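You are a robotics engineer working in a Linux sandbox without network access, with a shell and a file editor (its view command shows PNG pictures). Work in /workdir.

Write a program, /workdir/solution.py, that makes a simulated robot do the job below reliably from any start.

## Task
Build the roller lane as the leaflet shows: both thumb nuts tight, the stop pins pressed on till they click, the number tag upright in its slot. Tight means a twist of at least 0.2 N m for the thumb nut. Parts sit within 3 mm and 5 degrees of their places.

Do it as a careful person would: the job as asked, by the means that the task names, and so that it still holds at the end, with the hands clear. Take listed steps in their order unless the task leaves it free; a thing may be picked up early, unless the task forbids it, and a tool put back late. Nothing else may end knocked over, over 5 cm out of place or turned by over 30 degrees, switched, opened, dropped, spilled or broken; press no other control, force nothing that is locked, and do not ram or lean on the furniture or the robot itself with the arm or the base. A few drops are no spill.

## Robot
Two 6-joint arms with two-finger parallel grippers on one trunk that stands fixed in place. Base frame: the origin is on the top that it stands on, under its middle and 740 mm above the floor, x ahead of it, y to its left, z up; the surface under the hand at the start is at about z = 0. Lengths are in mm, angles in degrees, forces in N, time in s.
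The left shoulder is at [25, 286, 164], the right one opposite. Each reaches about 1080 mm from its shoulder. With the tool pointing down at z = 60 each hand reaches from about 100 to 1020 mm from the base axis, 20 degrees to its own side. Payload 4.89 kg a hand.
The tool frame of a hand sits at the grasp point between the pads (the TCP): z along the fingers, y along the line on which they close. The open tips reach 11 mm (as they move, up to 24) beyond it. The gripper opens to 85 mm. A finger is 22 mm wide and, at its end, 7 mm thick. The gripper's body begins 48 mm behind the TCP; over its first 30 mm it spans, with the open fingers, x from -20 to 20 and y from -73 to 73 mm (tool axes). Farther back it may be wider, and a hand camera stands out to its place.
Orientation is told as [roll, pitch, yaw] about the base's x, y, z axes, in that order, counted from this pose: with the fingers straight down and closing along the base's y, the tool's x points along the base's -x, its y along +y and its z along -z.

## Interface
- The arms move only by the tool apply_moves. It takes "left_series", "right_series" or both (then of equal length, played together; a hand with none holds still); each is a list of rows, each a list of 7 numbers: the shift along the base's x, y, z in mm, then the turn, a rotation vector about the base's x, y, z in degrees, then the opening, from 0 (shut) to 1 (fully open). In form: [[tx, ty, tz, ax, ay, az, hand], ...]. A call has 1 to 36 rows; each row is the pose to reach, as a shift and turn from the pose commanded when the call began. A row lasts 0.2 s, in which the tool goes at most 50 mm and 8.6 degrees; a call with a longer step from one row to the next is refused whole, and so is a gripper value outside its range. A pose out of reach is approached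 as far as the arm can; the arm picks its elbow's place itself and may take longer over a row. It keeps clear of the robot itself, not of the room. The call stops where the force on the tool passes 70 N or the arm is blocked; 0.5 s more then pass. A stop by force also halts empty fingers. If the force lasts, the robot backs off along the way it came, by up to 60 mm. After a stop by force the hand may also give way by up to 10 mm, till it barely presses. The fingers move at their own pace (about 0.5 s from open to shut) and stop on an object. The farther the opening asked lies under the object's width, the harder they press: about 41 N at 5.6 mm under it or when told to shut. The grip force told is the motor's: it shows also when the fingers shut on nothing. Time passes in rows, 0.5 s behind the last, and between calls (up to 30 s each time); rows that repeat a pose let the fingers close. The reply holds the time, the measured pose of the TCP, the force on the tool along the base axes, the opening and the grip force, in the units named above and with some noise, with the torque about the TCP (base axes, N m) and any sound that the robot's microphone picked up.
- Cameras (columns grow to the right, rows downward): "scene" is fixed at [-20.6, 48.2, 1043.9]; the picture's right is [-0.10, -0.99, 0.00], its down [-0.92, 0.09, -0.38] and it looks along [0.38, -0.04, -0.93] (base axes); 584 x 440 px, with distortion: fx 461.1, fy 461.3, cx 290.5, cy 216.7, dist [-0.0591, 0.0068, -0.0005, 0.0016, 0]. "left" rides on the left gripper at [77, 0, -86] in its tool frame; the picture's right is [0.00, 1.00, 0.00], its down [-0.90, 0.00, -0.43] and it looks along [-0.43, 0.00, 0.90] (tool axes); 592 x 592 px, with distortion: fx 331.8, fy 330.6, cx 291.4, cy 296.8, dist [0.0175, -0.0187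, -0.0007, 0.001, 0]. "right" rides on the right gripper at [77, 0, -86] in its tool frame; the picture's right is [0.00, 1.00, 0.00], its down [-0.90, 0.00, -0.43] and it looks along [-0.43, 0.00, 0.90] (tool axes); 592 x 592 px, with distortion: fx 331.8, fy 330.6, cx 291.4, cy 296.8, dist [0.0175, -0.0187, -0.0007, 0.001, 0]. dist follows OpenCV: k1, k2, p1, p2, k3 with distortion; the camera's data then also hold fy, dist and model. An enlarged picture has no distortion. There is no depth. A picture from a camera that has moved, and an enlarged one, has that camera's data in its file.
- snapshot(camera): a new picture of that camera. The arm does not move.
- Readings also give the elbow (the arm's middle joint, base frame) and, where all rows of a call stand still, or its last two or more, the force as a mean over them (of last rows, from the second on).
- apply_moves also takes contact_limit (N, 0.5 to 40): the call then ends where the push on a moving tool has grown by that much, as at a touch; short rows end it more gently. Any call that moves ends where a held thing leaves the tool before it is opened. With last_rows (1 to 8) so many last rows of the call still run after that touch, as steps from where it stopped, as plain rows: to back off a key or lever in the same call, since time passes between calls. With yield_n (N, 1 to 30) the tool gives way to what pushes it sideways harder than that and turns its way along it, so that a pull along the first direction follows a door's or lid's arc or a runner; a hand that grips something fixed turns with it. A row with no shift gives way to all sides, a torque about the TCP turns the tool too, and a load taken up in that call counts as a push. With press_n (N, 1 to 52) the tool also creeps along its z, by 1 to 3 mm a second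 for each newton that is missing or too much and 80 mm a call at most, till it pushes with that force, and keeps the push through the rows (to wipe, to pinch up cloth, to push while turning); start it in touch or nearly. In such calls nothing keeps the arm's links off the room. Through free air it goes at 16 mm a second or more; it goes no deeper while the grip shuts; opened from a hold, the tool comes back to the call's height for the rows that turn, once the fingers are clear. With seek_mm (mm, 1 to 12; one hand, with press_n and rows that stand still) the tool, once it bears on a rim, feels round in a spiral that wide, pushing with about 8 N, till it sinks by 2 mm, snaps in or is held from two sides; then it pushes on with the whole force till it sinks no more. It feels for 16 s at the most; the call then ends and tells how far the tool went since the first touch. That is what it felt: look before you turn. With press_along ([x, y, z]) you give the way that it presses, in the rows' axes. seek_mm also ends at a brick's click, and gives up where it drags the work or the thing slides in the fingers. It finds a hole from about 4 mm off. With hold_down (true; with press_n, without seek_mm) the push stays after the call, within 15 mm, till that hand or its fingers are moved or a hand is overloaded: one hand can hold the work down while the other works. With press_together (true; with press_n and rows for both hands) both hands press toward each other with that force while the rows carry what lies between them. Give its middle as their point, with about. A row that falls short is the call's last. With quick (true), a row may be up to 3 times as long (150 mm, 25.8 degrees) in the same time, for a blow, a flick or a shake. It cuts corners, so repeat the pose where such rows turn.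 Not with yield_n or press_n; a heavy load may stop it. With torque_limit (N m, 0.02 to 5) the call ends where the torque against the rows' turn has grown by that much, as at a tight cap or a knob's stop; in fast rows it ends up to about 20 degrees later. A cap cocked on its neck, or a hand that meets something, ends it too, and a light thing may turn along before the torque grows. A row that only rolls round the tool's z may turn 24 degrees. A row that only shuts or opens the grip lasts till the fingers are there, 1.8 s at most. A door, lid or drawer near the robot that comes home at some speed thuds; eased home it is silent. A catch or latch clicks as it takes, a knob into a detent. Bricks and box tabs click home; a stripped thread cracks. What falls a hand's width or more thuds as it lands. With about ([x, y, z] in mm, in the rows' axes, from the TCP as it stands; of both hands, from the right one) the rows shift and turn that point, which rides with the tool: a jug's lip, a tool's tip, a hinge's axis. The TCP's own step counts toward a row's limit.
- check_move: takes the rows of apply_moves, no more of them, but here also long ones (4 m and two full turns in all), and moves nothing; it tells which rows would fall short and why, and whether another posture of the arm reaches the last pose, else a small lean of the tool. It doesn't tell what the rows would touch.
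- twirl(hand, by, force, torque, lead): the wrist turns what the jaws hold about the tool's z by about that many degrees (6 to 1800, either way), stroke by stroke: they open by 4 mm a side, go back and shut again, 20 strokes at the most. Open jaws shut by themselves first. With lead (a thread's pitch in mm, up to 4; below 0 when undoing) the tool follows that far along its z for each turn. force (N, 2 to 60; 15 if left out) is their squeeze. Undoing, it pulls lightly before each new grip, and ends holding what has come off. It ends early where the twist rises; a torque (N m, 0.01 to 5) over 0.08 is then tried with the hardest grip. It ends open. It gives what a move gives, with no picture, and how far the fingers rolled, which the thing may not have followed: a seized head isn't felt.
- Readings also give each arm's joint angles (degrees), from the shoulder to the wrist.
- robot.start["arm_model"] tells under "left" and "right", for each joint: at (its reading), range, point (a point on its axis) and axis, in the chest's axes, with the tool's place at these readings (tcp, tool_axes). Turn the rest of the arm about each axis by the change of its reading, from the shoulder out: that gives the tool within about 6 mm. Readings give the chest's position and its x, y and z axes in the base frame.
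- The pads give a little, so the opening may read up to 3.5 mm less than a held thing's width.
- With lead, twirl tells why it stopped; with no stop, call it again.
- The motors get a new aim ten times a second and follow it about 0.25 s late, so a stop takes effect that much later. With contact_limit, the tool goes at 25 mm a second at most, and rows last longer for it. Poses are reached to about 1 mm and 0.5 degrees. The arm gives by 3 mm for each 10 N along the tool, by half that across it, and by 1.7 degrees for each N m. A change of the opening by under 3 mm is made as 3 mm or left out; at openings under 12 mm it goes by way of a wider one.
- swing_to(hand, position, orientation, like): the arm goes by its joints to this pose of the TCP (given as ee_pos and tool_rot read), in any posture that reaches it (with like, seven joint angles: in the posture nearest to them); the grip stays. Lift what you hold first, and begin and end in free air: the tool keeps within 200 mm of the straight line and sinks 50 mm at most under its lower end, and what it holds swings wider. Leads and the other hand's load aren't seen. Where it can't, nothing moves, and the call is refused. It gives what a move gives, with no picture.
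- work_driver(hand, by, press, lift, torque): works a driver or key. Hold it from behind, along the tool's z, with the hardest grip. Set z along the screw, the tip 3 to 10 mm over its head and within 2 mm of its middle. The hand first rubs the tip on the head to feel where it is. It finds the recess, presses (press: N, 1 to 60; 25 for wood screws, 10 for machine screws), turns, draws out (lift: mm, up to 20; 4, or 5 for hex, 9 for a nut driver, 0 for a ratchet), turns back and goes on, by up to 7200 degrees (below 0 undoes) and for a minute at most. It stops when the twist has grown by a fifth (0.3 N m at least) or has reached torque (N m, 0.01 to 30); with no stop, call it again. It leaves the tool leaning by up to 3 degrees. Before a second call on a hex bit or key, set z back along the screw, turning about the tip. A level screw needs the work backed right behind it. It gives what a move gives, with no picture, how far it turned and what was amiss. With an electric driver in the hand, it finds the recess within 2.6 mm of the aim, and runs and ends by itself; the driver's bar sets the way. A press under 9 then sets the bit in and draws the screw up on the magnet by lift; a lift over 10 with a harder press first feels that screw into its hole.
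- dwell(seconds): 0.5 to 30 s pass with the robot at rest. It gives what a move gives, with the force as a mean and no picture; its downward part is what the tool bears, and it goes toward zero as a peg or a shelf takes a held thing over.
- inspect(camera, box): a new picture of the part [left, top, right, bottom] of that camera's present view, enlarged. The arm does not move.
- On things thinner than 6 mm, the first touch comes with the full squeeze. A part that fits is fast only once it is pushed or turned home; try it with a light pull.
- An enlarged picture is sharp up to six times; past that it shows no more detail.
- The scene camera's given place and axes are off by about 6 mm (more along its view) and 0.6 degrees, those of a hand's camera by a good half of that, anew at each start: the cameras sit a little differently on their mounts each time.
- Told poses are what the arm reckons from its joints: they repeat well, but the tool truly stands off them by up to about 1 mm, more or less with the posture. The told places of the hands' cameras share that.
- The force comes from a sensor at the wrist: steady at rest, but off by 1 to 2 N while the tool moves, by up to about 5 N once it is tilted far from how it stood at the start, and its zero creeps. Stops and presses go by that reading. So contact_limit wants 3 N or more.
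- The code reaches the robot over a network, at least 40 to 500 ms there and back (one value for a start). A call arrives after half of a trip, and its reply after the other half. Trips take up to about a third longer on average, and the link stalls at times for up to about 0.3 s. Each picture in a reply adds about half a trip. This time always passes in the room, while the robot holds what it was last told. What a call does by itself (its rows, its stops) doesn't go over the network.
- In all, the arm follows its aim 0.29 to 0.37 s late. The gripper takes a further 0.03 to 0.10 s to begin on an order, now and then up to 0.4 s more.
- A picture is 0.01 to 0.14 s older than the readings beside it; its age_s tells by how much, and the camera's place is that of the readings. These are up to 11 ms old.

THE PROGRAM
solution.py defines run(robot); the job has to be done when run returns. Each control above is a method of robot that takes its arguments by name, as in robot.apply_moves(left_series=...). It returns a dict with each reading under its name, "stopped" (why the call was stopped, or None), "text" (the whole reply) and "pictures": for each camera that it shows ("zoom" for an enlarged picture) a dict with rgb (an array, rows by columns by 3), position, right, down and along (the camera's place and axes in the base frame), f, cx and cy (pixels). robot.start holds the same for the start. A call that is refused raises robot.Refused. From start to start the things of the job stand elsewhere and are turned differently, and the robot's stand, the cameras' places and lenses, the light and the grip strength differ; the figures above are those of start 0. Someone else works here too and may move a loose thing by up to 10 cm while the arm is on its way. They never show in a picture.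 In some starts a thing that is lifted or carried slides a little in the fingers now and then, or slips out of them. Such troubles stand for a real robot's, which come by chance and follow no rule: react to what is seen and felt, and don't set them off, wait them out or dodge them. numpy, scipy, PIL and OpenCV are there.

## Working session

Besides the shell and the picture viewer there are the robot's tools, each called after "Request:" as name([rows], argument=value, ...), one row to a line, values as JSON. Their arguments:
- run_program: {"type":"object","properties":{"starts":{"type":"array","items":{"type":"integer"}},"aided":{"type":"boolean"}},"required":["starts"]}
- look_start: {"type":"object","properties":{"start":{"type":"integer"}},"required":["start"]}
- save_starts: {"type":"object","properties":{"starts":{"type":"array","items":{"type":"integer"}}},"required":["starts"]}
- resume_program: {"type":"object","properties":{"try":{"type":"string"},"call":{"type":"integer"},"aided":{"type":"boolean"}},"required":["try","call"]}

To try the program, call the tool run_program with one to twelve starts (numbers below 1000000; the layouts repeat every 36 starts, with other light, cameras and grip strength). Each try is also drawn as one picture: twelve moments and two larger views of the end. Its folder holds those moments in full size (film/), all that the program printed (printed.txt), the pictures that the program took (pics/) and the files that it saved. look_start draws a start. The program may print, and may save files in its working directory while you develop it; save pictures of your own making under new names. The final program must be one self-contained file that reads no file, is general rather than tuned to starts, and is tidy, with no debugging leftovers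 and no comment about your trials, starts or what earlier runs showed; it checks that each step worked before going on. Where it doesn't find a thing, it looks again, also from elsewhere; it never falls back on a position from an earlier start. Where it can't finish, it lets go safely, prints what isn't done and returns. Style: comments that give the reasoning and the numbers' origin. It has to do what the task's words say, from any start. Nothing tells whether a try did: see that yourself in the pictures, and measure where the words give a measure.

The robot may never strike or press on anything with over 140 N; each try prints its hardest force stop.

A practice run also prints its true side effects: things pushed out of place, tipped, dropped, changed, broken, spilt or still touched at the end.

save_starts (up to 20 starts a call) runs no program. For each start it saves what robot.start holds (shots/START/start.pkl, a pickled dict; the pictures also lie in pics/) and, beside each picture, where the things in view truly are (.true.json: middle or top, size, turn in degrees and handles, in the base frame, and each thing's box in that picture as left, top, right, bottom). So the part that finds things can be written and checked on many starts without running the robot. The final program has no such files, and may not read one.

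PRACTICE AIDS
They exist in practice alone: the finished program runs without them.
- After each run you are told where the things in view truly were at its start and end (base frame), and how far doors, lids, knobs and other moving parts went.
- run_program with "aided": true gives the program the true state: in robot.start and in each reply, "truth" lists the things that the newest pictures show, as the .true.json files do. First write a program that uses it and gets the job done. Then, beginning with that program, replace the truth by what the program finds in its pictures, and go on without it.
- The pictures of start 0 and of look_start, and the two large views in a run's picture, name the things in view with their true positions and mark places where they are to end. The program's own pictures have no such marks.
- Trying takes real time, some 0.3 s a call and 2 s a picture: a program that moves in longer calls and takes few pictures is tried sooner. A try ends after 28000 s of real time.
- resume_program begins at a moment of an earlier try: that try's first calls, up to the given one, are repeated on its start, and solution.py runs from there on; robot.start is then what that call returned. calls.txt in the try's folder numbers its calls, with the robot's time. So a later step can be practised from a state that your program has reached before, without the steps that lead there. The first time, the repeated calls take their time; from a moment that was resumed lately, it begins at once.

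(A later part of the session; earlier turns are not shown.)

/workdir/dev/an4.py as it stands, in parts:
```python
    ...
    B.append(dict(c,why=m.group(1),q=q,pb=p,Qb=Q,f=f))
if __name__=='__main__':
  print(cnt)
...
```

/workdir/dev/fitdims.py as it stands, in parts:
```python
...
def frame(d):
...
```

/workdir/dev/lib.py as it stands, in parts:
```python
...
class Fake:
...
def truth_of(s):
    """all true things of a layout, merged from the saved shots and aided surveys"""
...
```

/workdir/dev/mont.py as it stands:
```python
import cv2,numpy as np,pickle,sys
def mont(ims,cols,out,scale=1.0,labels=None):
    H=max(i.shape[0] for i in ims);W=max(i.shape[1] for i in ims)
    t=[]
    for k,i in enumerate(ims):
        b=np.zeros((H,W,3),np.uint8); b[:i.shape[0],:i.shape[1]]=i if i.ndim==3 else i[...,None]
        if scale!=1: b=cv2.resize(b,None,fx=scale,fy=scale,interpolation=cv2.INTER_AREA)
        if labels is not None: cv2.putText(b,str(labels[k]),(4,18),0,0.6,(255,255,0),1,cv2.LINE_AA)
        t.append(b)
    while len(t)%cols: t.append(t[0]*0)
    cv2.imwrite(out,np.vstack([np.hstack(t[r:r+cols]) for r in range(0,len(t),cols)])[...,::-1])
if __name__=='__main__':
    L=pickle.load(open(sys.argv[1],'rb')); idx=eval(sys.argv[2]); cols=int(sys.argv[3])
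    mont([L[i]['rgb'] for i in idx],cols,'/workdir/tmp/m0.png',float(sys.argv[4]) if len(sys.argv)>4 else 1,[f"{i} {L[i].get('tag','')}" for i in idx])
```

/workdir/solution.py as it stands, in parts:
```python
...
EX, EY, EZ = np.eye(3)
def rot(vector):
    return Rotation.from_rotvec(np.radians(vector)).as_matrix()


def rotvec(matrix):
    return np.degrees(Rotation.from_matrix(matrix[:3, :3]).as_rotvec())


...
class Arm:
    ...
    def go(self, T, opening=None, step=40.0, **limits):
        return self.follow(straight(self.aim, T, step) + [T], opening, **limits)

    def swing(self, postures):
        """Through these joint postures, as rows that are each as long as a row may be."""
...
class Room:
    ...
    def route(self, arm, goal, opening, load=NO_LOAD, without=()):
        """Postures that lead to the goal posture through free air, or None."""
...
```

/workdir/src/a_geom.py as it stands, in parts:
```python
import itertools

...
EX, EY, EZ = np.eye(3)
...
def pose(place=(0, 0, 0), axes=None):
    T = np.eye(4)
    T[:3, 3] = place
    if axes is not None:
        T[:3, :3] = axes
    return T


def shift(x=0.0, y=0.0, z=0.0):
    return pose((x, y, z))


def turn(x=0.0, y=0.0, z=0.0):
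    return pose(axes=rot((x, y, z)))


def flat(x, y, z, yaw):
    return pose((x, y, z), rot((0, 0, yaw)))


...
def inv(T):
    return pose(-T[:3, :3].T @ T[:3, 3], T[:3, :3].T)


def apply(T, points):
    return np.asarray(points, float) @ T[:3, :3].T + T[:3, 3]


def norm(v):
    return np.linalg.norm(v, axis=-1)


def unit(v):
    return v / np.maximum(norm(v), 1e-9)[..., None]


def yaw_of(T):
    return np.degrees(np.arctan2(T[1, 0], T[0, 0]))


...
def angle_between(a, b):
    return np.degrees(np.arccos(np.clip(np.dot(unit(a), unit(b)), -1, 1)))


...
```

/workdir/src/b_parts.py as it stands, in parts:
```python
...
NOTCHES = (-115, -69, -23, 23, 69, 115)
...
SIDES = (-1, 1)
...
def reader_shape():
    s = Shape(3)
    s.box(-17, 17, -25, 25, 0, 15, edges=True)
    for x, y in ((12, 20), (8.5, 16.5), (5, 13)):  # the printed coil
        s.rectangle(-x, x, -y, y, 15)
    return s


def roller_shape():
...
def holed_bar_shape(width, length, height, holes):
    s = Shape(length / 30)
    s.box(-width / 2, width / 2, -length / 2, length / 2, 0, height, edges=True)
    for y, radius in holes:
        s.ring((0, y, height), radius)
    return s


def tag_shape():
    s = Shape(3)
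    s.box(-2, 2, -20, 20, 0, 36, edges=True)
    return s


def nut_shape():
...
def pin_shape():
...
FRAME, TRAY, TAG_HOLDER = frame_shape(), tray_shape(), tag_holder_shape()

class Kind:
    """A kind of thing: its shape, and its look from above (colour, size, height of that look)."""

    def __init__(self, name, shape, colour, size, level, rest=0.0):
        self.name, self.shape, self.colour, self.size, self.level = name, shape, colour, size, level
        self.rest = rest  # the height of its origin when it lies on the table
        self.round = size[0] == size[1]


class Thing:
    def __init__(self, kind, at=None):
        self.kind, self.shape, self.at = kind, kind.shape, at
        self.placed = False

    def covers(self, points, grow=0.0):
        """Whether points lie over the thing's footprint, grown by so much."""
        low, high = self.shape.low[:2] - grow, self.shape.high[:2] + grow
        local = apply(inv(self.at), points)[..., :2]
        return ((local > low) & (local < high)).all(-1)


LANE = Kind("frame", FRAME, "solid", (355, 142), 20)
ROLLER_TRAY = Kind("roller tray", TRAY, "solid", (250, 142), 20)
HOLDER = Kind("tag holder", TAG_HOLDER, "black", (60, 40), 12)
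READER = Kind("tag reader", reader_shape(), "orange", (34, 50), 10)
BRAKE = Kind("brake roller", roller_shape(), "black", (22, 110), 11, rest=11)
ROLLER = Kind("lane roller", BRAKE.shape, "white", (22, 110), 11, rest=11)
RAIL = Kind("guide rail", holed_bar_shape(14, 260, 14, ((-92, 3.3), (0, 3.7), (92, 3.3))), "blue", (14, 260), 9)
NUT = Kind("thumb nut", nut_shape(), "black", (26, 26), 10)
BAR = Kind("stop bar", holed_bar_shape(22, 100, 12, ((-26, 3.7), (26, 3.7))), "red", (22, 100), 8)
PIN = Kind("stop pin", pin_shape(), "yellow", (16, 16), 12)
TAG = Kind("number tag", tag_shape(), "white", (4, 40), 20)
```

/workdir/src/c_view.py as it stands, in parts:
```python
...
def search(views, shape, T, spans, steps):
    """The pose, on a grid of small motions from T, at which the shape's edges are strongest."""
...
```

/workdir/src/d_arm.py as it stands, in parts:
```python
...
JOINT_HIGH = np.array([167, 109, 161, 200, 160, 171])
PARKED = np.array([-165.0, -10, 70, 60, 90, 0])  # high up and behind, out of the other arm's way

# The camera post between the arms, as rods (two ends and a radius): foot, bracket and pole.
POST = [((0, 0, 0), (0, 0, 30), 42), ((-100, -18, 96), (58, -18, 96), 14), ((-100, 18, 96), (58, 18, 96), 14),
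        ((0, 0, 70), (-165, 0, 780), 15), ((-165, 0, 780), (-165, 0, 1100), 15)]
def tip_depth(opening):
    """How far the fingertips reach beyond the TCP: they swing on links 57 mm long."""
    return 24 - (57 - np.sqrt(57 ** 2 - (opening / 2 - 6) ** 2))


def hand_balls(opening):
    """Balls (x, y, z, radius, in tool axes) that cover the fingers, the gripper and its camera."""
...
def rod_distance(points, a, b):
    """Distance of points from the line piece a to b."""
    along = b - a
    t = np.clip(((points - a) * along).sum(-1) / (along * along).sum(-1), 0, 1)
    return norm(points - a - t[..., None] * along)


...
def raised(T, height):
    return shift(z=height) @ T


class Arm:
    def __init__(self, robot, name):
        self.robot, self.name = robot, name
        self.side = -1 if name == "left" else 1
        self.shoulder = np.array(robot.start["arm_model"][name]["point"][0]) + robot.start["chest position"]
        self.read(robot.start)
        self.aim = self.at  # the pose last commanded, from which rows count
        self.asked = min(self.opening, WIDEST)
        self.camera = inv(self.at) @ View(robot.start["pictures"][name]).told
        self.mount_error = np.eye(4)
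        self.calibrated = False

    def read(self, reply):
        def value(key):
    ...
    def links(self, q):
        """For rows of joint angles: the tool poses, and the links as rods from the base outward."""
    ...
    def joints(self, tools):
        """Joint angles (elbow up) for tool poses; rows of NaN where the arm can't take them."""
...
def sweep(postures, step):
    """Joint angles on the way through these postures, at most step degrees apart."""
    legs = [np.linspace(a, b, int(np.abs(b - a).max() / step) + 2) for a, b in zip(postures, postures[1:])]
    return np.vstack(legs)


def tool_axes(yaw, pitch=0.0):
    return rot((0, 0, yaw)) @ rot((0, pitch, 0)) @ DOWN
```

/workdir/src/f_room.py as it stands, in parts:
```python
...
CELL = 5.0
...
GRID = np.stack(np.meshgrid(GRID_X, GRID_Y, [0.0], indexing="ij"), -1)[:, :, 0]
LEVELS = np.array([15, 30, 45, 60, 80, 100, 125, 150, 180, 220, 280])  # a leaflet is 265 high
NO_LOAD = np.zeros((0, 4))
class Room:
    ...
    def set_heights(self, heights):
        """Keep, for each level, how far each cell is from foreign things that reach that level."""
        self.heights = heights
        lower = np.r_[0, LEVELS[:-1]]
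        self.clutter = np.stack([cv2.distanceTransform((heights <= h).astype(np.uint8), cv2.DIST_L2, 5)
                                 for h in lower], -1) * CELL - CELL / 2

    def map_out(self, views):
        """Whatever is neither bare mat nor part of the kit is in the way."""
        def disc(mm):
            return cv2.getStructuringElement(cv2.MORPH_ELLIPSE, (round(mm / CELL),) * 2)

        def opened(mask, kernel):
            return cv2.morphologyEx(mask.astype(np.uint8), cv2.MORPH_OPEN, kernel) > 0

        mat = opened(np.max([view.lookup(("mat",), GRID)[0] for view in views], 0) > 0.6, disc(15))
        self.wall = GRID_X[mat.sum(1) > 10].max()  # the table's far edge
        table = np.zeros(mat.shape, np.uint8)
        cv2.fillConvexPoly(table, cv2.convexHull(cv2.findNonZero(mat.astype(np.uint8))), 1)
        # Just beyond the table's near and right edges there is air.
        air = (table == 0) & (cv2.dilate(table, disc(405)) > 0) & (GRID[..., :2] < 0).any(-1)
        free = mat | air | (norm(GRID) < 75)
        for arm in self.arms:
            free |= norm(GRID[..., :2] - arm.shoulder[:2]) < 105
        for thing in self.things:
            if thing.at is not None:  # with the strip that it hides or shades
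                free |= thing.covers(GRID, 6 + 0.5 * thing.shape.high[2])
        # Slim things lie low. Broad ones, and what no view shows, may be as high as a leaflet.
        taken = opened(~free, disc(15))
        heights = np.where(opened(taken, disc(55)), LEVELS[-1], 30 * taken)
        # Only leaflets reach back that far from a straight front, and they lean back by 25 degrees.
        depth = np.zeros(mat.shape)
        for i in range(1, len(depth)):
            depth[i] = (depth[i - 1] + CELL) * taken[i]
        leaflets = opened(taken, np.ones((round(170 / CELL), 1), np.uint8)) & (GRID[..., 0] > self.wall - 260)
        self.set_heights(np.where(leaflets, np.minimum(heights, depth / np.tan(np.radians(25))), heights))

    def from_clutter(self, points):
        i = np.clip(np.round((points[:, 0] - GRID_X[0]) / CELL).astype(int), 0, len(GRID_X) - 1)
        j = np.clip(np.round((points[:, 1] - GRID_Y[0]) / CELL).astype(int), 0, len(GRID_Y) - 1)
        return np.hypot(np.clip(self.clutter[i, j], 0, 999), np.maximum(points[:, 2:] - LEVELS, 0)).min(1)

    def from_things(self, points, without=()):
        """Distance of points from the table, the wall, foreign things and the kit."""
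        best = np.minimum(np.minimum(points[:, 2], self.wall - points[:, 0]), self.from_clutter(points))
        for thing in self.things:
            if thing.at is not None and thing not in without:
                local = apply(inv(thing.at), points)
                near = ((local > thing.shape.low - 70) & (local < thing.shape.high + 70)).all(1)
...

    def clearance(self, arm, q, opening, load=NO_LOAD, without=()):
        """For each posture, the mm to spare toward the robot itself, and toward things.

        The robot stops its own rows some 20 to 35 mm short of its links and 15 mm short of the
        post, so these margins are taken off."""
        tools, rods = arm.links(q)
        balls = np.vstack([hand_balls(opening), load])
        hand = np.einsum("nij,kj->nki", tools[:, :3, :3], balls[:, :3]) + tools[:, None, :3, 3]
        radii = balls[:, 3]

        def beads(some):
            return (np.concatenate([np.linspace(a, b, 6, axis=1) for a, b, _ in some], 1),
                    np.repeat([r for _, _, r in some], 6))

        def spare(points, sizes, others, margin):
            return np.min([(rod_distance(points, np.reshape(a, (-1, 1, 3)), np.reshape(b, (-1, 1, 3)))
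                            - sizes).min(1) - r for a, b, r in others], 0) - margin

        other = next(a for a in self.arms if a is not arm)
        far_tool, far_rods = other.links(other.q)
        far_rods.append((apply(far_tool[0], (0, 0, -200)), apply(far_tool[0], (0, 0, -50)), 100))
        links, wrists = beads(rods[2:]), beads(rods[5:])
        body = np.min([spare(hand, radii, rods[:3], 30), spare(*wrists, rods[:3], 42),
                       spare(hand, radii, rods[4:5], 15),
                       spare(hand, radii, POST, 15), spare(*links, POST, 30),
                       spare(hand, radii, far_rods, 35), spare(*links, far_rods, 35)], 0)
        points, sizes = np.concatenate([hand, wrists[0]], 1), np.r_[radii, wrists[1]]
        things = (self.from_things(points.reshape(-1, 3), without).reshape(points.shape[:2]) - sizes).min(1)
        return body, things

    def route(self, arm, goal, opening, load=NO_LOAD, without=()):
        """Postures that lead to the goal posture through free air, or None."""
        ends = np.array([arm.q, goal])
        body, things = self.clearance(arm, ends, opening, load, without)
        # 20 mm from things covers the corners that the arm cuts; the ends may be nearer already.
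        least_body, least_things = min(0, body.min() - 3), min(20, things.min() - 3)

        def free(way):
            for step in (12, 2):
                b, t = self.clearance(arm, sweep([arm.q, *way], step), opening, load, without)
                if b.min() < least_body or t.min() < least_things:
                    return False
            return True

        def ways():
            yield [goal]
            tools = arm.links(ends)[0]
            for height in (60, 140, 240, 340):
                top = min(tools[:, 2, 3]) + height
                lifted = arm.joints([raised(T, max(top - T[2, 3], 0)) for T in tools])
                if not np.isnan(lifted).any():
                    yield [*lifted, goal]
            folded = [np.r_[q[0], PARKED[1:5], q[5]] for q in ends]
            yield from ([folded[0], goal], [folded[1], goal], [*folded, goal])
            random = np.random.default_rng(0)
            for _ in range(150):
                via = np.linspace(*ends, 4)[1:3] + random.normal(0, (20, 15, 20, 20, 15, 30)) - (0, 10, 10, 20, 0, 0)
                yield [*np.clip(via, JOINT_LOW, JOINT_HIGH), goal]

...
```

View /workdir/tmp/m0.png

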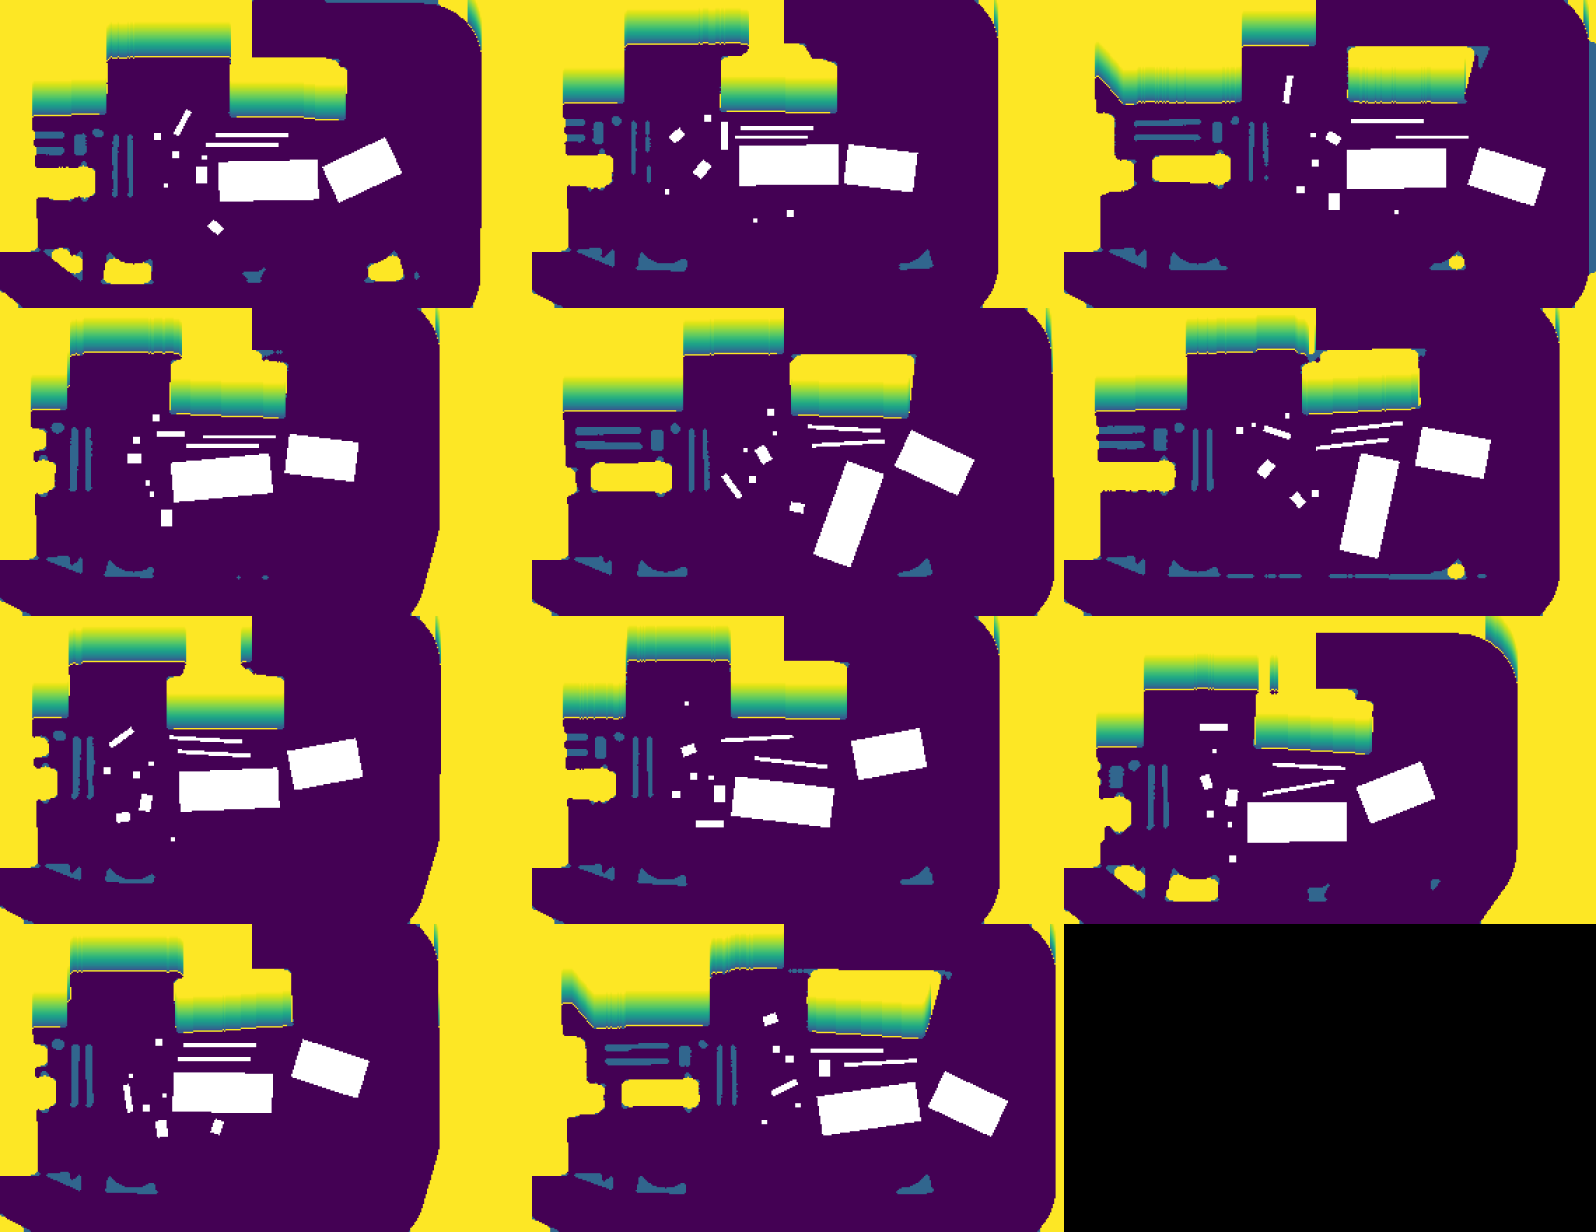

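```bash
cd /workdir; python3 - <<'E'
p='/workdir/src/f_room.py'; s=open(p).read()
s=s.replace("np.ones((round(170 / CELL), 1), np.uint8)","np.ones((round(175 / CELL), 1), np.uint8)")
s=s.replace('''        taken = opened(~free, disc(15))
        heights = np.where(opened(taken, disc(55)), LEVELS[-1], 30 * taken)
''','''        taken = cv2.medianBlur((~free).astype(np.uint8), 3)
        heights = np.where(opened(taken, disc(55)), LEVELS[-1], 30 * cv2.dilate(taken, disc(15)))
''')
s=s.replace('''        self.set_heights(np.where(leaflets, np.minimum(heights, depth / np.tan(np.radians(25))), heights))
''','''        self.set_heights(np.where(leaflets, np.minimum(heights, depth / np.tan(np.radians(25))), heights))
        for arm in self.arms:
            self.choose_parking(arm)

    def choose_parking(self, arm):
        """Turn the idle arm back only as far as its shoulder, 100 mm over the table, sweeps freely."""
        for bearing in range(-20, FARTHEST_BACK - 1, -5):
            q = np.r_[bearing, FOLDED, 0]
            a, b, radius = arm.links(q)[1][1]
            if self.from_clutter(np.linspace(a[0], b[0], 3)[1:]).min() < radius + 20:
                break
            arm.parked = q
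''')
s=s.replace("def clearance(self, arm, q, opening, load=NO_LOAD, without=()):","def clearance(self, arm, q, opening, load=NO_LOAD, without=(), other_parked=True):")
s=s.replace("other.links(other.q)","other.links(other.parked if other_parked else other.q)")
s=s.replace("self.clearance(arm, ends, opening, load, without)","self.clearance(arm, ends, opening, load, without, False)")
s=s.replace("self.clearance(arm, sweep([arm.q, *way], step), opening, load, without)","self.clearance(arm, sweep([arm.q, *way], step), opening, load, without, False)")
s=s.replace("np.r_[q[0], PARKED[1:5], q[5]]","np.r_[q[0], FOLDED, q[5]]")
open(p,'w').write(s)
p='/workdir/src/d_arm.py'; s=open(p).read()
s=s.replace('''PARKED = np.array([-165.0, -10, 70, 60, 90, 0])  # high up and behind, out of the other arm's way
''','''FOLDED = np.array([-10.0, 70, 60, 90])  # joints 2 to 5 with the hand drawn in, 540 mm up
FARTHEST_BACK = -165  # the first joint of a parked arm
''')
s=s.replace('''        self.calibrated = False
''','''        self.calibrated = False
        self.parked = np.r_[-20, FOLDED, 0]  # until the room is known
''')
open(p,'w').write(s)
p='/workdir/src/b_parts.py'; s=open(p).read()
a=s.index('class Kind:')
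s=s[:a]+'''class Kind:
    """A kind of thing.

    colour, size: its look from above, at the height `level` over the table.
    tips, floor: in own axes, where the fingertips belong, and how low their corners may come.
    slack: how much wider than the thing the fingers open. slides: grips along it, the best first.
    entry: how far above its place it first meets the lane."""

    def __init__(self, name, shape, colour, size, level, tips=0, floor=0, slack=14, slides=(0,), entry=0):
        self.name, self.shape, self.colour, self.size, self.level = name, shape, colour, size, level
        self.tips, self.floor, self.slack, self.slides, self.entry = tips, floor, slack, slides, entry
        self.width = size[0]
        self.rest = -shape.low[2]  # its origin's height when it lies on the table
        self.round = size[0] == size[1]
        self.turns = np.arange(0, 360, 15 if self.round else 180)  # after these it is the same thing


class Thing:
    def __init__(self, kind, at=None):
        self.kind, self.shape, self.at = kind, kind.shape, at
        self.placed = False
        self.carrier = None  # the tray or holder that it sits in

    def covers(self, points, grow=0.0):
        """Whether points lie over the thing's footprint, grown by so much."""
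        low, high = self.shape.low[:2] - grow, self.shape.high[:2] + grow
        local = apply(inv(self.at), points)[..., :2]
        return ((local > low) & (local < high)).all(-1)


LANE = Kind("frame", FRAME, "solid", (355, 142), 20)
ROLLER_TRAY = Kind("roller tray", TRAY, "solid", (250, 142), 20)
HOLDER = Kind("tag holder", TAG_HOLDER, "black", (60, 40), 12)
# The reader is taken above the pocket's rim, and a roller with the fingers in the 20 mm gaps beside it.
READER = Kind("tag reader", reader_shape(), "orange", (34, 50), 10, tips=7, floor=7, entry=6)
BRAKE = Kind("brake roller", roller_shape(), "black", (22, 110), 11, tips=-5.5, floor=-10, slack=7, entry=8)
ROLLER = Kind("lane roller", BRAKE.shape, "white", (22, 110), 11, tips=-5.5, floor=-10, slack=7, entry=8)
RAIL = Kind("guide rail", holed_bar_shape(14, 260, 14, ((-92, 3.3), (0, 3.7), (92, 3.3))), "blue", (14, 260), 9,
            tips=3.5, floor=3, slack=10, slides=(0, 46, -46), entry=26)
NUT = Kind("thumb nut", nut_shape(), "black", (26, 26), 10, tips=5, floor=3, entry=12)
BAR = Kind("stop bar", holed_bar_shape(22, 100, 12, ((-26, 3.7), (26, 3.7))), "red", (22, 100), 8,
           tips=3, floor=2.5, slack=9, entry=26)
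PIN = Kind("stop pin", pin_shape(), "yellow", (16, 16), 12, tips=6, floor=3, entry=14)
TAG = Kind("number tag", tag_shape(), "white", (4, 40), 20, tips=22, floor=17, entry=14)

# The leaflet's steps in order: what goes where, in the frame's axes. The brake roller takes the
# second notch from the stop end.
STEPS = ([(READER, shift(0, 0, 7)), (BRAKE, shift(NOTCHES[1], 0, 35))]
         + [(ROLLER, shift(x, 0, 35)) for x in NOTCHES if x != NOTCHES[1]]
         + [(RAIL, flat(0, g * 64, 40, 90)) for g in SIDES]
         + [(NUT, shift(0, g * 64, 54)) for g in SIDES]
         + [(BAR, shift(-158, 0, 30))]
         + [(PIN, shift(-158, g * 26, 42)) for g in SIDES]
         + [(TAG, shift(-194, 0, 16))])
'''
open(p,'w').write(s)
E
cat > src/g_plan.py <<'E'
# ----------------------------------------------------------------------------------------------
# Choosing an arm and a grip.
# ----------------------------------------------------------------------------------------------

TILTS = (0, 10, -10, 20, -20, 30, -30, 40, -40)  # about the closing line, to reach beside the robot's own links
CRUISE = 80.0  # a carried thing's underside passes 14 mm over the studs, the highest part of the kit


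def grip_pose(kind, tilt, slide):
    """The tool's pose in the own axes of a thing that it holds."""
    axes = tool_axes(90, tilt)
    height = max(kind.tips, kind.floor + 11 * abs(np.sin(np.radians(tilt))))  # a finger is 22 mm wide
    return pose((0, slide, height) - tip_depth(kind.width) * axes[:, 2], axes)


def lift_for(kind, at):
    return max(CRUISE + kind.rest - at[2, 3], 25)


def load_balls(kind, grip):
    """Balls in tool axes around a held thing."""
    low, high = kind.shape.low, kind.shape.high
    radius = min(np.hypot(*(high - low)[::2]) / 2, 14)
    ys = np.linspace(low[1] + radius / 2, high[1] - radius / 2, int((high[1] - low[1]) / 20) + 1)
    middles = apply(inv(grip), [(0, y, low[2] + radius) for y in ys])
    return np.c_[middles, np.full(len(ys), radius)]


@dataclass
class Plan:
    cost: float
    arm: Arm
    thing: Thing
    grip: np.ndarray
    start: np.ndarray  # the thing's pose where it lies, turned as the grip needs it
    end: np.ndarray  # and where it is to go


class Planner:
    def __init__(self, room):
        self.room = room

    def costs(self, arm, thing, places, grip):
        """What it costs to come down on the thing at each of these poses; infinite if the hand can't."""
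        kind = thing.kind
        heights = np.linspace(0, lift_for(kind, places[0]), 4)
        q = arm.joints([raised(P @ grip, h) for P in places for h in heights]).reshape(len(places), 4, 6)
        cost = np.full(len(places), np.inf)
        reached = np.ptp(q, axis=1).max(1) < 60
        if reached.any():
            opening = kind.width + kind.slack
            body, things = self.room.clearance(arm, q[reached].reshape(-1, 6), opening, without=[thing])
            loaded = self.room.clearance(arm, q[reached, -1], opening, load_balls(kind, grip), [thing])[0]
            body, things = np.minimum(body.reshape(-1, 4).min(1), loaded), things.reshape(-1, 4).min(1)
            cramped = np.maximum(25 - body, 0) / 12 + np.maximum(6 - things, 0) / 2 + abs(q[reached, 0, 5]) / 400
            cost[reached] = np.where((body > 0) & (things > 0), cramped, np.inf)
        return cost

    def best_turn(self, arm, thing, at, grip):
        places = [at @ turn(z=angle) for angle in thing.kind.turns]
        cost = self.costs(arm, thing, places, grip)
        return cost.min(), places[cost.argmin()]

    def plans(self, thing, source, target, arms, tilts=TILTS):
        """All ways to take the thing from source to target in one grip."""
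        for arm, tilt, slide in itertools.product(arms, tilts, thing.kind.slides):
            grip = grip_pose(thing.kind, tilt, slide)
            first, start = self.best_turn(arm, thing, source, grip)
            if first < np.inf:
                second, end = self.best_turn(arm, thing, target, grip)
                if second < np.inf:
                    yield Plan(first + second + abs(tilt) / 10 + abs(slide) / 30, arm, thing, grip, start, end)

    def stroke(self, arm, nut, at):
        """The widest range of yaws (from, to) through which the upright hand can turn a nut there."""
        yaws = np.arange(-360, 361, 5)
        grip = grip_pose(NUT, 0, 0)
        free = np.isfinite(self.costs(arm, nut, [flat(*at[:3, 3], yaw) for yaw in yaws], grip))
        wrist = arm.joints([flat(*at[:3, 3], yaw) @ grip for yaw in yaws])[:, 5]
        best, begin = (0, 0), 0
        for k in range(len(yaws)):
            if not free[k] or not abs(wrist[k] - wrist[k - 1]) < 10:
                begin = k + (not free[k])
            elif yaws[k] - yaws[begin] > best[1] - best[0]:
                best = yaws[begin], yaws[k]
        return best
E
sed -i 's/^import itertools$/import itertools\nfrom dataclasses import dataclass/' src/a_geom.py
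cat >> dev/lib.py <<'E'
def true_room(s):
    rb=Fake(s%36); room=Room([Arm(rb,'left'),Arm(rb,'right')]); T=truth_of(s)
    K={k.name:k for k in (READER,BRAKE,ROLLER,RAIL,NUT,BAR,PIN,TAG)}
    h=np.zeros(GRID.shape[:2]); room.wall=730
    for t in T:
        c=t['centre']; n=t['name']
        if n=='lane frame': room.frame=Thing(LANE,flat(c[0],c[1],0,t['yaw'])@shift(27.5)); room.things.append(room.frame)
        elif n=='leaflet':
            l=apply(inv(flat(c[0],c[1],0,t['yaw']+90)),GRID); h=np.where((abs(l[...,1])<215)&(l[...,0]>-101),np.minimum(280,(l[...,0]+101)*2.14),0); room.wall=c[0]+125
        elif n in K:
            k=K[n]; z={BRAKE:23.5,ROLLER:23.5,TAG:6}.get(k,0)
            room.things.append(Thing(k,flat(c[0],c[1],z,t['yaw']+(90 if k in(RAIL,TAG) else 0))))
            if k is TAG: room.things.append(Thing(HOLDER,flat(c[0],c[1],0,t['yaw']+90)))
    rs=[t for t in room.things if t.kind in(BRAKE,ROLLER)]
    room.things.append(Thing(ROLLER_TRAY,flat(*np.mean([t.at[:2,3] for t in rs],0),0,yaw_of(rs[0].at))))
    room.set_heights(h)
    for a in room.arms: a.parked=np.r_[-165,FOLDED,0]
    return room
E
cat > dev/t6.py <<'E'
exec(open('/workdir/dev/lib.py').read())
for s in eval(sys.argv[1]):
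    room=true_room(s); P=Planner(room); out=[]; t0=time.time()
    for kind,goal in STEPS:
        G=room.frame.at@goal; c=[t for t in room.things if t.kind is kind and not t.placed]
        if not c: out.append(kind.name.split()[-1][:3]+'?'); continue
        pl=[p for t in c for p in P.plans(t,t.at,G,room.arms,(0,) if kind is NUT else TILTS)]
        ex=''
        if kind is NUT: ex='[%s]'%','.join(str(int(np.ptp(P.stroke(a,c[0],G)))) for a in room.arms)
        if pl:
            p=min(pl,key=lambda p:p.cost); th=p.thing; tilt=round(angle_between(p.grip[:3,2],-EZ))
            out.append(p.arm.name[0].upper()+(str(tilt) if tilt else '')+('s' if abs(p.grip[1,3])>30 else '')+('(%.0f)'%p.cost if p.cost>6.5 else '')+ex)
        else:
            th=c[0]; can=lambda at:''.join(a.name[0] for a in room.arms if any(P.best_turn(a,th,at,grip_pose(kind,t,sl))[0]<1e9 for t in TILTS for sl in kind.slides))
            out.append('!%s:%s>%s'%(kind.name.split()[-1],can(th.at),can(G))+ex)
        th.at=G; th.placed=True
    print(s,' '.join(out),'%.0fs'%(time.time()-t0),flush=True)
E
python3 dev/t6.py "range(0,36,2)" > tmp/a.txt & python3 dev/t6.py "range(1,36,2)" > tmp/b.txt; wait; sort -n tmp/a.txt tmp/b.txt
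```

```text
0 L R R L L L L L L R[335,335] R[340,335] L L R L 15s
1 L L L L R10 R R L Ls L[335,340] R[335,335] L L R10 L 13s
2 L R R R R R10 R10 L L10 L[245,0] L[335,335] R L L R 11s
3 R R R R R R R !rail:>lr R L[335,340] L[335,335] R R R R10 14s
4 L R10 R10 L10 R10 R10 R10 L L20s(7) L[335,340] L[0,0] R R L R 12s
5 L R R R L R R L L R[340,340] L[280,0] R R L L 13s
6 R L R L L L R10 R L R[340,335] R[340,335] L R L L 13s
7 L R R R R R R R L L[340,335] R[340,335] L L L R 12s
8 !reader:>lr R R R R R R R !rail:>lr L[335,335] R[340,340] L R R10 R 13s
9 R R R R R R L R R L[335,340] R[340,340] R L R L 14s
10 L L L L L L L R R L[340,335] R[335,335] R L R L 13s
11 R L L R L L L Rs L !nut:lr>[0,0] !nut:lr>lr[335,335] L L R R 12s
12 L L L R R L R R R L[335,340] L[340,340] R L L R 13s
13 L R R R R R R R L L[335,340] L[335,340] L R L R 13s
14 R L L R10 L L L L L L[125,125] R[340,335] R R R L 13s
15 R R10 L R10 L L R10 L L R[335,335] R[335,340] L R L L 12s
16 L !roller:lr> !roller:lr> L L L R10 !rail:lr> L L[110,110] R[335,340] L R R R 13s
17 L !roller:>lr L L L L !roller:>lr L L L[335,335] R[340,335] L L R R 12s
18 L R R R L R R R R L[335,335] R[335,340] R L R R10 14s
19 L !roller:>lr L L L R20 R20 Ls R L[100,100] R[335,335] !bar:>lr L R L 10s
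20 L R R R R R L R L L[340,335] L[340,335] R R R L 13s
21 L R R R R L R L L L[335,335] R[335,335] L R L L 12s
22 R R10 L R10 L L L R L R[335,340] L[335,335] R L R L 12s
23 R L R R L L R10 L L R[335,340] R[335,340] R L R10 L 10s
24 L L L R L R R R R R[340,335] R[335,340] R L L R 14s
25 rea? L L L L L R10 R Rs L[335,335] R[340,335] L R pin? R 9s
26 R L L L L L L L !rail:>lr L[340,335] nut? L L R R 12s
27 L30 L L R L L R R Rs R[340,335] nut? L L L R 13s
28 L20 R R R R R R L L R[335,340] R[335,335] R L L tag? 13s
29 R R R L L L L L L R[340,335] R[335,340] R L R L 14s
30 L L L L R20 L L L R10 R[335,340] nut? L R L10 R 12s
31 R20 R R R R R R !rail:>lr L R[335,335] R[335,335] R30 R R L 14s
32 L R10 R R10 R10 R20 R10 Ls L !nut:lr>lr[0,0] L[335,340] L L R R 9s
33 R R R R R R R L L R[335,340] L[340,335] R L L L 15s
34 R R10 R L L L L L L10 nut? nut? R L pin? L 9s
35 R L L L L !roller:lr> !roller:lr> !rail:lr> R L[335,340] L[335,340] L10 R R20 R 11s/workdir/src/f_room.py:23: RuntimeWarning: overflow encountered in multiply
  self.clutter = np.stack([cv2.distanceTransform((heights <= h).astype(np.uint8), cv2.DIST_L2, 5)
/workdir/src/f_room.py:23: RuntimeWarning: overflow encountered in multiply
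  self.clutter = np.stack([cv2.distanceTransform((heights <= h).astype(np.uint8), cv2.DIST_L2, 5)
```

```bash
cd /workdir; cat > dev/t7.py <<'E'
exec(open('/workdir/dev/lib.py').read())
import warnings; warnings.simplefilter('ignore')
def why(room,arm,T,op,without):
    q=arm.joints(T)
    if np.isnan(q).any(): return 'ik'
    tools,rods=arm.links(q); b=hand_balls(op); H=apply(tools[0],b[:,:3]); r=b[:,3]
    o=[a for a in room.arms if a is not arm][0]; ft,fr=o.links(o.parked)
    def beads(s): return np.concatenate([np.linspace(a[0],c[0],6) for a,c,_ in s]),np.repeat([x for _,_,x in s],6)
    def sp(P,S,O,m):
        d=np.array([rod_distance(P,np.ravel(a).astype(float),np.ravel(c).astype(float))-S-x for a,c,x in O]); i,j=np.unravel_index(d.argmin(),d.shape); return round(d.min()-m),int(i),int(j)
    L,W=beads(rods[2:]),beads(rods[5:])
    d=dict(self=sp(H,r,rods[:3],30),wself=sp(*W,rods[:3],42),fore=sp(H,r,rods[4:5],15),post=sp(H,r,POST,15),lpost=sp(*L,POST,30),oth=sp(H,r,fr,35),loth=sp(*L,fr,35))
    e=room.from_things(H,without)-r; c=room.from_clutter(H)-r
    d['clut' if c.min()<=e.min()+1e-6 else 'thing']=(round(e.min(),1),0,tuple(b[e.argmin()].round().astype(int).tolist()))
    return ' '.join(f'{k}{v[0]}:{v[1]},{v[2]}' for k,v in d.items() if v[0]<=0) or 'ok'
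def show(s,kind,where,tilts,slides=(0,),turns=(0,180),arms=(0,1),pick=None):
    room=true_room(s); th=[t for t in room.things if t.kind is kind]; th=pick(th) if pick else th[0]
    at=th.at if where is None else room.frame.at@where
    print('==',s,kind.name,at[:3,3].round(),round(yaw_of(at)))
    for a in arms:
        a=room.arms[a]
        for t in tilts:
            for sl in slides:
                print(' ',a.name,t,sl,' | '.join(why(room,a,at@turn(z=u)@grip_pose(kind,t,sl),kind.width+kind.slack,[th])+' / '+why(room,a,raised(at@turn(z=u)@grip_pose(kind,t,sl),lift_for(kind,at)),kind.width+kind.slack,[th]) for u in turns))
if __name__=='__main__':
    far=lambda th:max(th,key=lambda t:t.at[0,3])
    show(3,RAIL,None,(0,),arms=(0,),pick=far); show(8,RAIL,None,(0,),arms=(0,),pick=far)
    show(8,READER,None,(0,20,-20,40,-40))
    show(16,ROLLER,shift(-115,0,35),(0,20,-20),arms=(0,)); show(16,ROLLER,shift(-23,0,35),(0,),arms=(0,))
    show(16,RAIL,flat(0,-64,40,90),(0,),(0,46,-46))
    for s in (4,11,32):
        for g in SIDES:
            r=true_room(s); p=(r.frame.at@shift(0,g*64,54))[:2,3]
            if min(norm(p),norm(p-(60,-420)))<160: show(s,NUT,shift(0,g*64,54),(0,),turns=range(0,360,45),arms=(0,))
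E
python3 dev/t7.py
```

```text
== 3 guide rail [436.  41.   0.] 0
  left 0 0 thing-1.9:0,(-5, 20, 11, 6) / ok | thing-1.9:0,(-5, -20, 11, 6) / ok
== 8 guide rail [455. 163.   0.] -4
  left 0 0 clut-11.1:0,(0, -55, -75, 19) / ok | clut-11.1:0,(0, 55, -75, 19) / ok
== 8 tag reader [174. 460.   0.] -166
  left 0 0 ik / ik | ik / ik
  left 20 0 ik / self-64:1,25 lpost-29:3,11 | ik / self-86:1,24
  left -20 0 ik / ik | ik / self-76:1,7 lpost-29:3,11
  left 40 0 ik / self-35:1,25 wself-4:0,0 | self-97:1,7 wself-5:0,0 / self-61:1,23
  left -40 0 ik / ik | ik / self-35:1,43 wself-4:0,0
  right 0 0 lpost-14:3,11 oth-51:1,7 loth-25:2,29 / lpost-13:3,11 oth-59:2,7 loth-36:2,29 | lpost-14:3,11 oth-48:0,43 loth-25:2,29 / lpost-13:3,11 oth-58:1,43 loth-36:2,29
  right 20 0 oth-45:0,25 / oth-45:0,25 | ik / ik
  right -20 0 ik / ik | oth-45:0,43 / oth-45:0,43
  right 40 0 oth-31:0,25 / oth-31:0,25 | ik / ik
  right -40 0 ik / ik | oth-31:0,43 / oth-31:0,43
== 16 lane roller [155.  33.  35.] -92
  left 0 0 ok / ok | ok / ok
  left 20 0 ok / ok | post-9:2,5 / ok
  left -20 0 post-25:2,7 / ok | ok / ok
== 16 lane roller [152. -58.  35.] -92
  left 0 0 ok / ok | ok / ok
== 16 guide rail [ 87. -79.  40.] -2
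  left 0 0 ok / ok | ok / ok
  left 0 46 post-30:1,41 / post-20:1,35 | ok / ok
  left 0 -46 ok / ok | post-30:1,23 / post-20:1,20
  right 0 0 ok / ok | ok / ok
  right 0 46 post-30:1,41 / post-20:1,35 | ok / ok
  right 0 -46 ok / ok | post-30:1,23 / post-20:1,20
== 4 thumb nut [ 113. -283.   54.] 160
  left 0 0 oth-14:0,5 / oth-11:0,5 | oth0:0,25 / oth0:0,25 | oth-22:0,25 / oth-22:0,25 | oth-15:0,7 / oth-13:0,7 | oth-55:0,7 / oth-50:0,7 | oth-12:0,7 / oth-9:0,7 | oth-22:0,43 / oth-22:0,43 | ok / ok
== 11 thumb nut [101.  35.  54.] -90
  left 0 0 ok / ok | ok / ok | post-20:2,41 / post-15:2,38 | post-19:2,41 / post-15:2,35 | ok / ok | ok / ok | post-20:2,23 / post-15:2,17 | post-19:2,23 / post-15:2,20
== 32 thumb nut [ 178. -345.   54.] -82
  left 0 0 oth-46:0,7 / oth-42:0,7 | oth-50:0,7 / oth-46:0,7 | oth-21:0,43 / oth-21:0,43 | oth-23:0,43 / oth-23:0,43 | oth-16:0,5 / oth-12:0,5 | oth-17:0,5 / oth-14:0,5 | oth-21:0,25 / oth-21:0,25 | oth-23:0,25 / oth-23:0,25
```

```bash
cd /workdir; cat > dev/e8.py <<'E'
import pickle,re
def run(robot):
    L,R=Arm(robot,'left'),Arm(robot,'right'); room=Room([L,R]); log=[]
    for a in (L,R):
        T=a.at.copy(); T[2,3]=440; a.go(T,opening=40)
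    def to(a,q):
        way=room.route(a,q,40)
        if way is None: print('no route',a.name,a.q,q); return
        if not a.swing(way): print('short',a.name,q,a.q,a.stopped)
    def probe(a,o,A,B,tag,op=40):
        if np.isnan(a.joints([A])).any(): return
        qa=a.joints([A])[0]; qh=a.joints([raised(A,200)])[0]
        if np.isnan(qh).any(): return
        P=list(a.links(np.linspace(a.q,qh,9)[1:])[0])+[A,B]
        rows=[]; 
        for T in P: rows.append([*map(float,T[:3,3]-a.aim[:3,3]),*map(float,rotvec(T[:3,:3]@a.aim[:3,:3].T)),op/85])
        try: t=robot.check_move(**{a.name+'_series':rows})['text']
        except Exception as e: t='refused '+str(e)
        log.append(dict(h=a.name,A=A,B=B,text=t,tag=tag,other=o.q,op=op,n=len(rows)))
    for a,o in ((L,R),(R,L)):
        to(o,np.r_[-165,FOLDED,0]); to(a,a.joints(pose((350,0,400),tool_axes(0)))[0])
        base=o.shoulder*(1,1,0); s=o.side
        for ang,z in ((32,82),(68,82),(0,28),(45,28)) if a is L else ((20,28),(-20,28),(60,28)):
            u=rot((0,0,s*ang))@EX
            for yaw in range(-165,181,30 if z<50 else 15):
                for pitch in (0,) if z>50 else (0,25,-25):
                    if pitch and yaw%60!=15: continue
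                    Q=tool_axes(yaw,pitch); probe(a,o,pose(base+u*290+z*EZ,Q),pose(base+u*60+z*EZ,Q),('other',ang,z,yaw,pitch))
        for ang in (20,-50):
            u=rot((0,0,ang))@EX
            for yaw in range(-165,181,30):
                Q=tool_axes(yaw); probe(a,o,pose(u*290+82*EZ,Q),pose(u*20+82*EZ,Q),('post',ang,82,yaw,0))
        base=a.shoulder*(1,1,0)
        if a is L:
          for ang in (20,-50,-95):
            u=rot((0,0,ang))@EX
            for dy in (-60,-30,0,30,60):
                for yaw,pitch in ((0,40),(180,-40),(0,25),(180,-25)):
                    Q=tool_axes(ang+dy+yaw,pitch); probe(a,o,pose(base+u*330+28*EZ,Q),pose(base+u*60+28*EZ,Q),('own',ang,28,dy+yaw,pitch))
    pickle.dump(log,open('chk.pkl','wb')); print(len(log))
E
cat src/[a-y]_*.py dev/e8.py > solution.py
```

```text
(no output)
```

Request:
run_program(starts=[7])

```text
start 7: the program ran to its end; ended at 59 s after 226 calls; force stops 0; side effects: none; picture: runs/013_start7/film.png
truly, at the start (base frame, mm): lane frame middle [327.0, 95.0, 33.0], turned -89.0 degrees; tag reader middle [335.0, 483.0, 8.0], turned 170.0 degrees; lane roller middle [280.0, -210.0, 24.0], turned -60.0 degrees; brake roller middle [364.0, -356.0, 24.0], turned -60.0 degrees; lane roller middle [301.0, -247.0, 24.0], turned -60.0 degrees; lane roller middle [322.0, -283.0, 24.0], turned -60.0 degrees; lane roller middle [343.0, -320.0, 24.0], turned -60.0 degrees; lane roller middle [385.0, -392.0, 24.0], turned -60.0 degrees; guide rail middle [500.0, 367.0, 7.0], turned -91.0 degrees; guide rail middle [472.0, 31.0, 7.0], turned 90.0 degrees; stop bar middle [410.0, 368.0, 6.0], turned -88.0 degrees; number tag middle [308.0, 356.0, 24.0], turned 21.0 degrees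; thumb nut middle [125.0, 145.0, 9.0], turned -58.0 degrees; stop pin middle [472.0, 194.0, 11.0], turned -23.0 degrees; thumb nut middle [111.0, 258.0, 9.0], turned 4.0 degrees; stop pin middle [398.0, 509.0, 11.0], turned -53.0 degrees
truly, at the end (base frame, mm): lane frame middle [327.0, 95.0, 33.0], turned -89.0 degrees; tag reader middle [335.0, 483.0, 8.0], turned 170.0 degrees; lane roller middle [280.0, -210.0, 24.0], turned -60.0 degrees; brake roller middle [364.0, -356.0, 24.0], turned -60.0 degrees; lane roller middle [301.0, -247.0, 24.0], turned -60.0 degrees; lane roller middle [322.0, -283.0, 24.0], turned -60.0 degrees; lane roller middle [343.0, -320.0, 24.0], turned -60.0 degrees; lane roller middle [385.0, -392.0, 24.0], turned -60.0 degrees; guide rail middle [500.0, 367.0, 7.0], turned -91.0 degrees; guide rail middle [472.0, 31.0, 7.0], turned 90.0 degrees; stop bar middle [410.0, 368.0, 6.0], turned -88.0 degrees; number tag middle [308.0, 356.0, 24.0], turned 21.0 degrees; thumb nut middle [125.0, 145.0, 9.0], turned -58.0 degrees; stop pin middle [472.0, 194.0, 11.0], turned -23.0 degrees; thumb nut middle [111.0, 258.0, 9.0], turned 4.0 degrees; stop pin middle [398.0, 509.0, 11.0], turned -53.0 degrees
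215
```

```bash
cd /workdir; cat > dev/t8.py <<'E'
exec(open('/workdir/dev/lib.py').read())
import re,collections
C=pickle.load(open(sorted(glob.glob('/workdir/runs/013_start7/chk.pkl'))[-1],'rb'))
G=collections.defaultdict(list); cnt=collections.Counter(); B=[]
for c in C:
    m=re.search(r'\(row (\d+): (.*?); short by ([\d.]+) mm and ([\d.]+)',c['text'])
    if not m: cnt[c['text'][:50]]+=1; continue
    cnt[(int(m.group(1))==c['n'],m.group(2))]+=1
    if int(m.group(1))!=c['n']: continue
    d=float(m.group(3)); k=c['tag']
    G[(c['h'],)+k[:3]+(k[4],)].append('%d:%d%s'%(k[3],d+(20 if k[0]=='post' else 60),'' if 'meet' in m.group(2) else '*'))
    if 'meet' in m.group(2): B.append((c,pose(c['B'][:3,3]+d*unit(c['A'][:3,3]-c['B'][:3,3]),c['B'][:3,:3]),m.group(2)))
if __name__=='__main__':
  print(cnt)
  for k,v in G.items(): print(k,' '.join(v))
E
python3 dev/t8.py
```

```text
Counter({(True, "the arm would meet the robot's body"): 105, (True, 'the arm would meet the other arm'): 56, (False, 'joint 6 at its end (1 is at the shoulder)'): 28, (False, "the arm would meet the robot's body"): 16, (True, 'joint 6 at its end (1 is at the shoulder)'): 10})
('left', 'other', 32, 82, 0) -165:135 -150:133 -135:135 -120:135 -105:129 -90:138 -75:146 -60:148 -45:148 -30:143 -15:132 0:148 15:168 30:175 45:175 60:168 75:148 90:138 105:147
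('left', 'other', 68, 82, 0) -165:135 -150:129 -135:132 -120:132 -105:130 -90:132 -75:128 -60:132 -45:143 -30:146 -15:146 0:143 15:135 30:139 45:159 60:168 75:168 90:162 105:210*
('left', 'other', 0, 28, -25) -105:149 -45:171
('left', 'other', 0, 28, 25) 75:149
('left', 'other', 45, 28, 0) -165:132 -135:133 -105:133 -75:159 -45:162 -15:152 15:156 45:175 75:159 105:158
('left', 'other', 45, 28, 25) -165:168 -105:178 -45:159 15:122 75:125
('left', 'other', 45, 28, -25) -165:117 -105:125 -45:162 15:191 75:192
('left', 'post', 20, 82, 0) -165:58 -135:55 -105:64 -75:75 -45:66 -15:55 15:97 45:50 75:62 105:75
('left', 'post', -50, 82, 0) -165:66 -135:78 -105:65 -75:50 -45:103 -15:68 15:66 45:78 75:65
('left', 'own', 20, 28, 40) -60:140 -30:125 0:112 30:133 60:177
('left', 'own', 20, 28, -40) 120:140 150:125 240:182*
('left', 'own', 20, 28, 25) -60:188 -30:147 0:135 30:174 60:202
('left', 'own', 20, 28, -25) 120:188 150:147 240:172*
('left', 'own', -50, 28, 40) -60:137 -30:123 0:111 30:133 60:177
('left', 'own', -50, 28, -40) 120:137 150:123 180:111 240:182*
('left', 'own', -50, 28, 25) -60:188 -30:147 0:135 30:174 60:202
('left', 'own', -50, 28, -25) 120:188 150:147 180:130 240:173*
('right', 'other', 20, 28, 0) -105:151 -75:149 -45:168 -15:176 15:148 45:152 75:151 105:149 135:136 165:135
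('right', 'other', 20, 28, 25) -105:153 -45:126 135:194
('right', 'other', 20, 28, -25) -45:209 15:192 75:153 135:115
('right', 'other', 60, 28, 0) -105:177* -75:172 -45:171 -15:146 15:163 45:162 75:136 105:133 135:133 165:146
('right', 'other', 60, 28, 25) -105:176* -45:123 15:155 75:165 135:181
('right', 'other', 60, 28, -25) -45:218 15:166 75:125 135:116
('right', 'post', 20, 82, 0) -105:77* -75:75 -45:66 -15:54 15:97 45:50 75:64 105:75 135:66 165:55
('right', 'post', -50, 82, 0) -135:223* -105:67* -75:50 -45:101 -15:66 15:66 45:78 75:64 105:50 135:62 165:61
```

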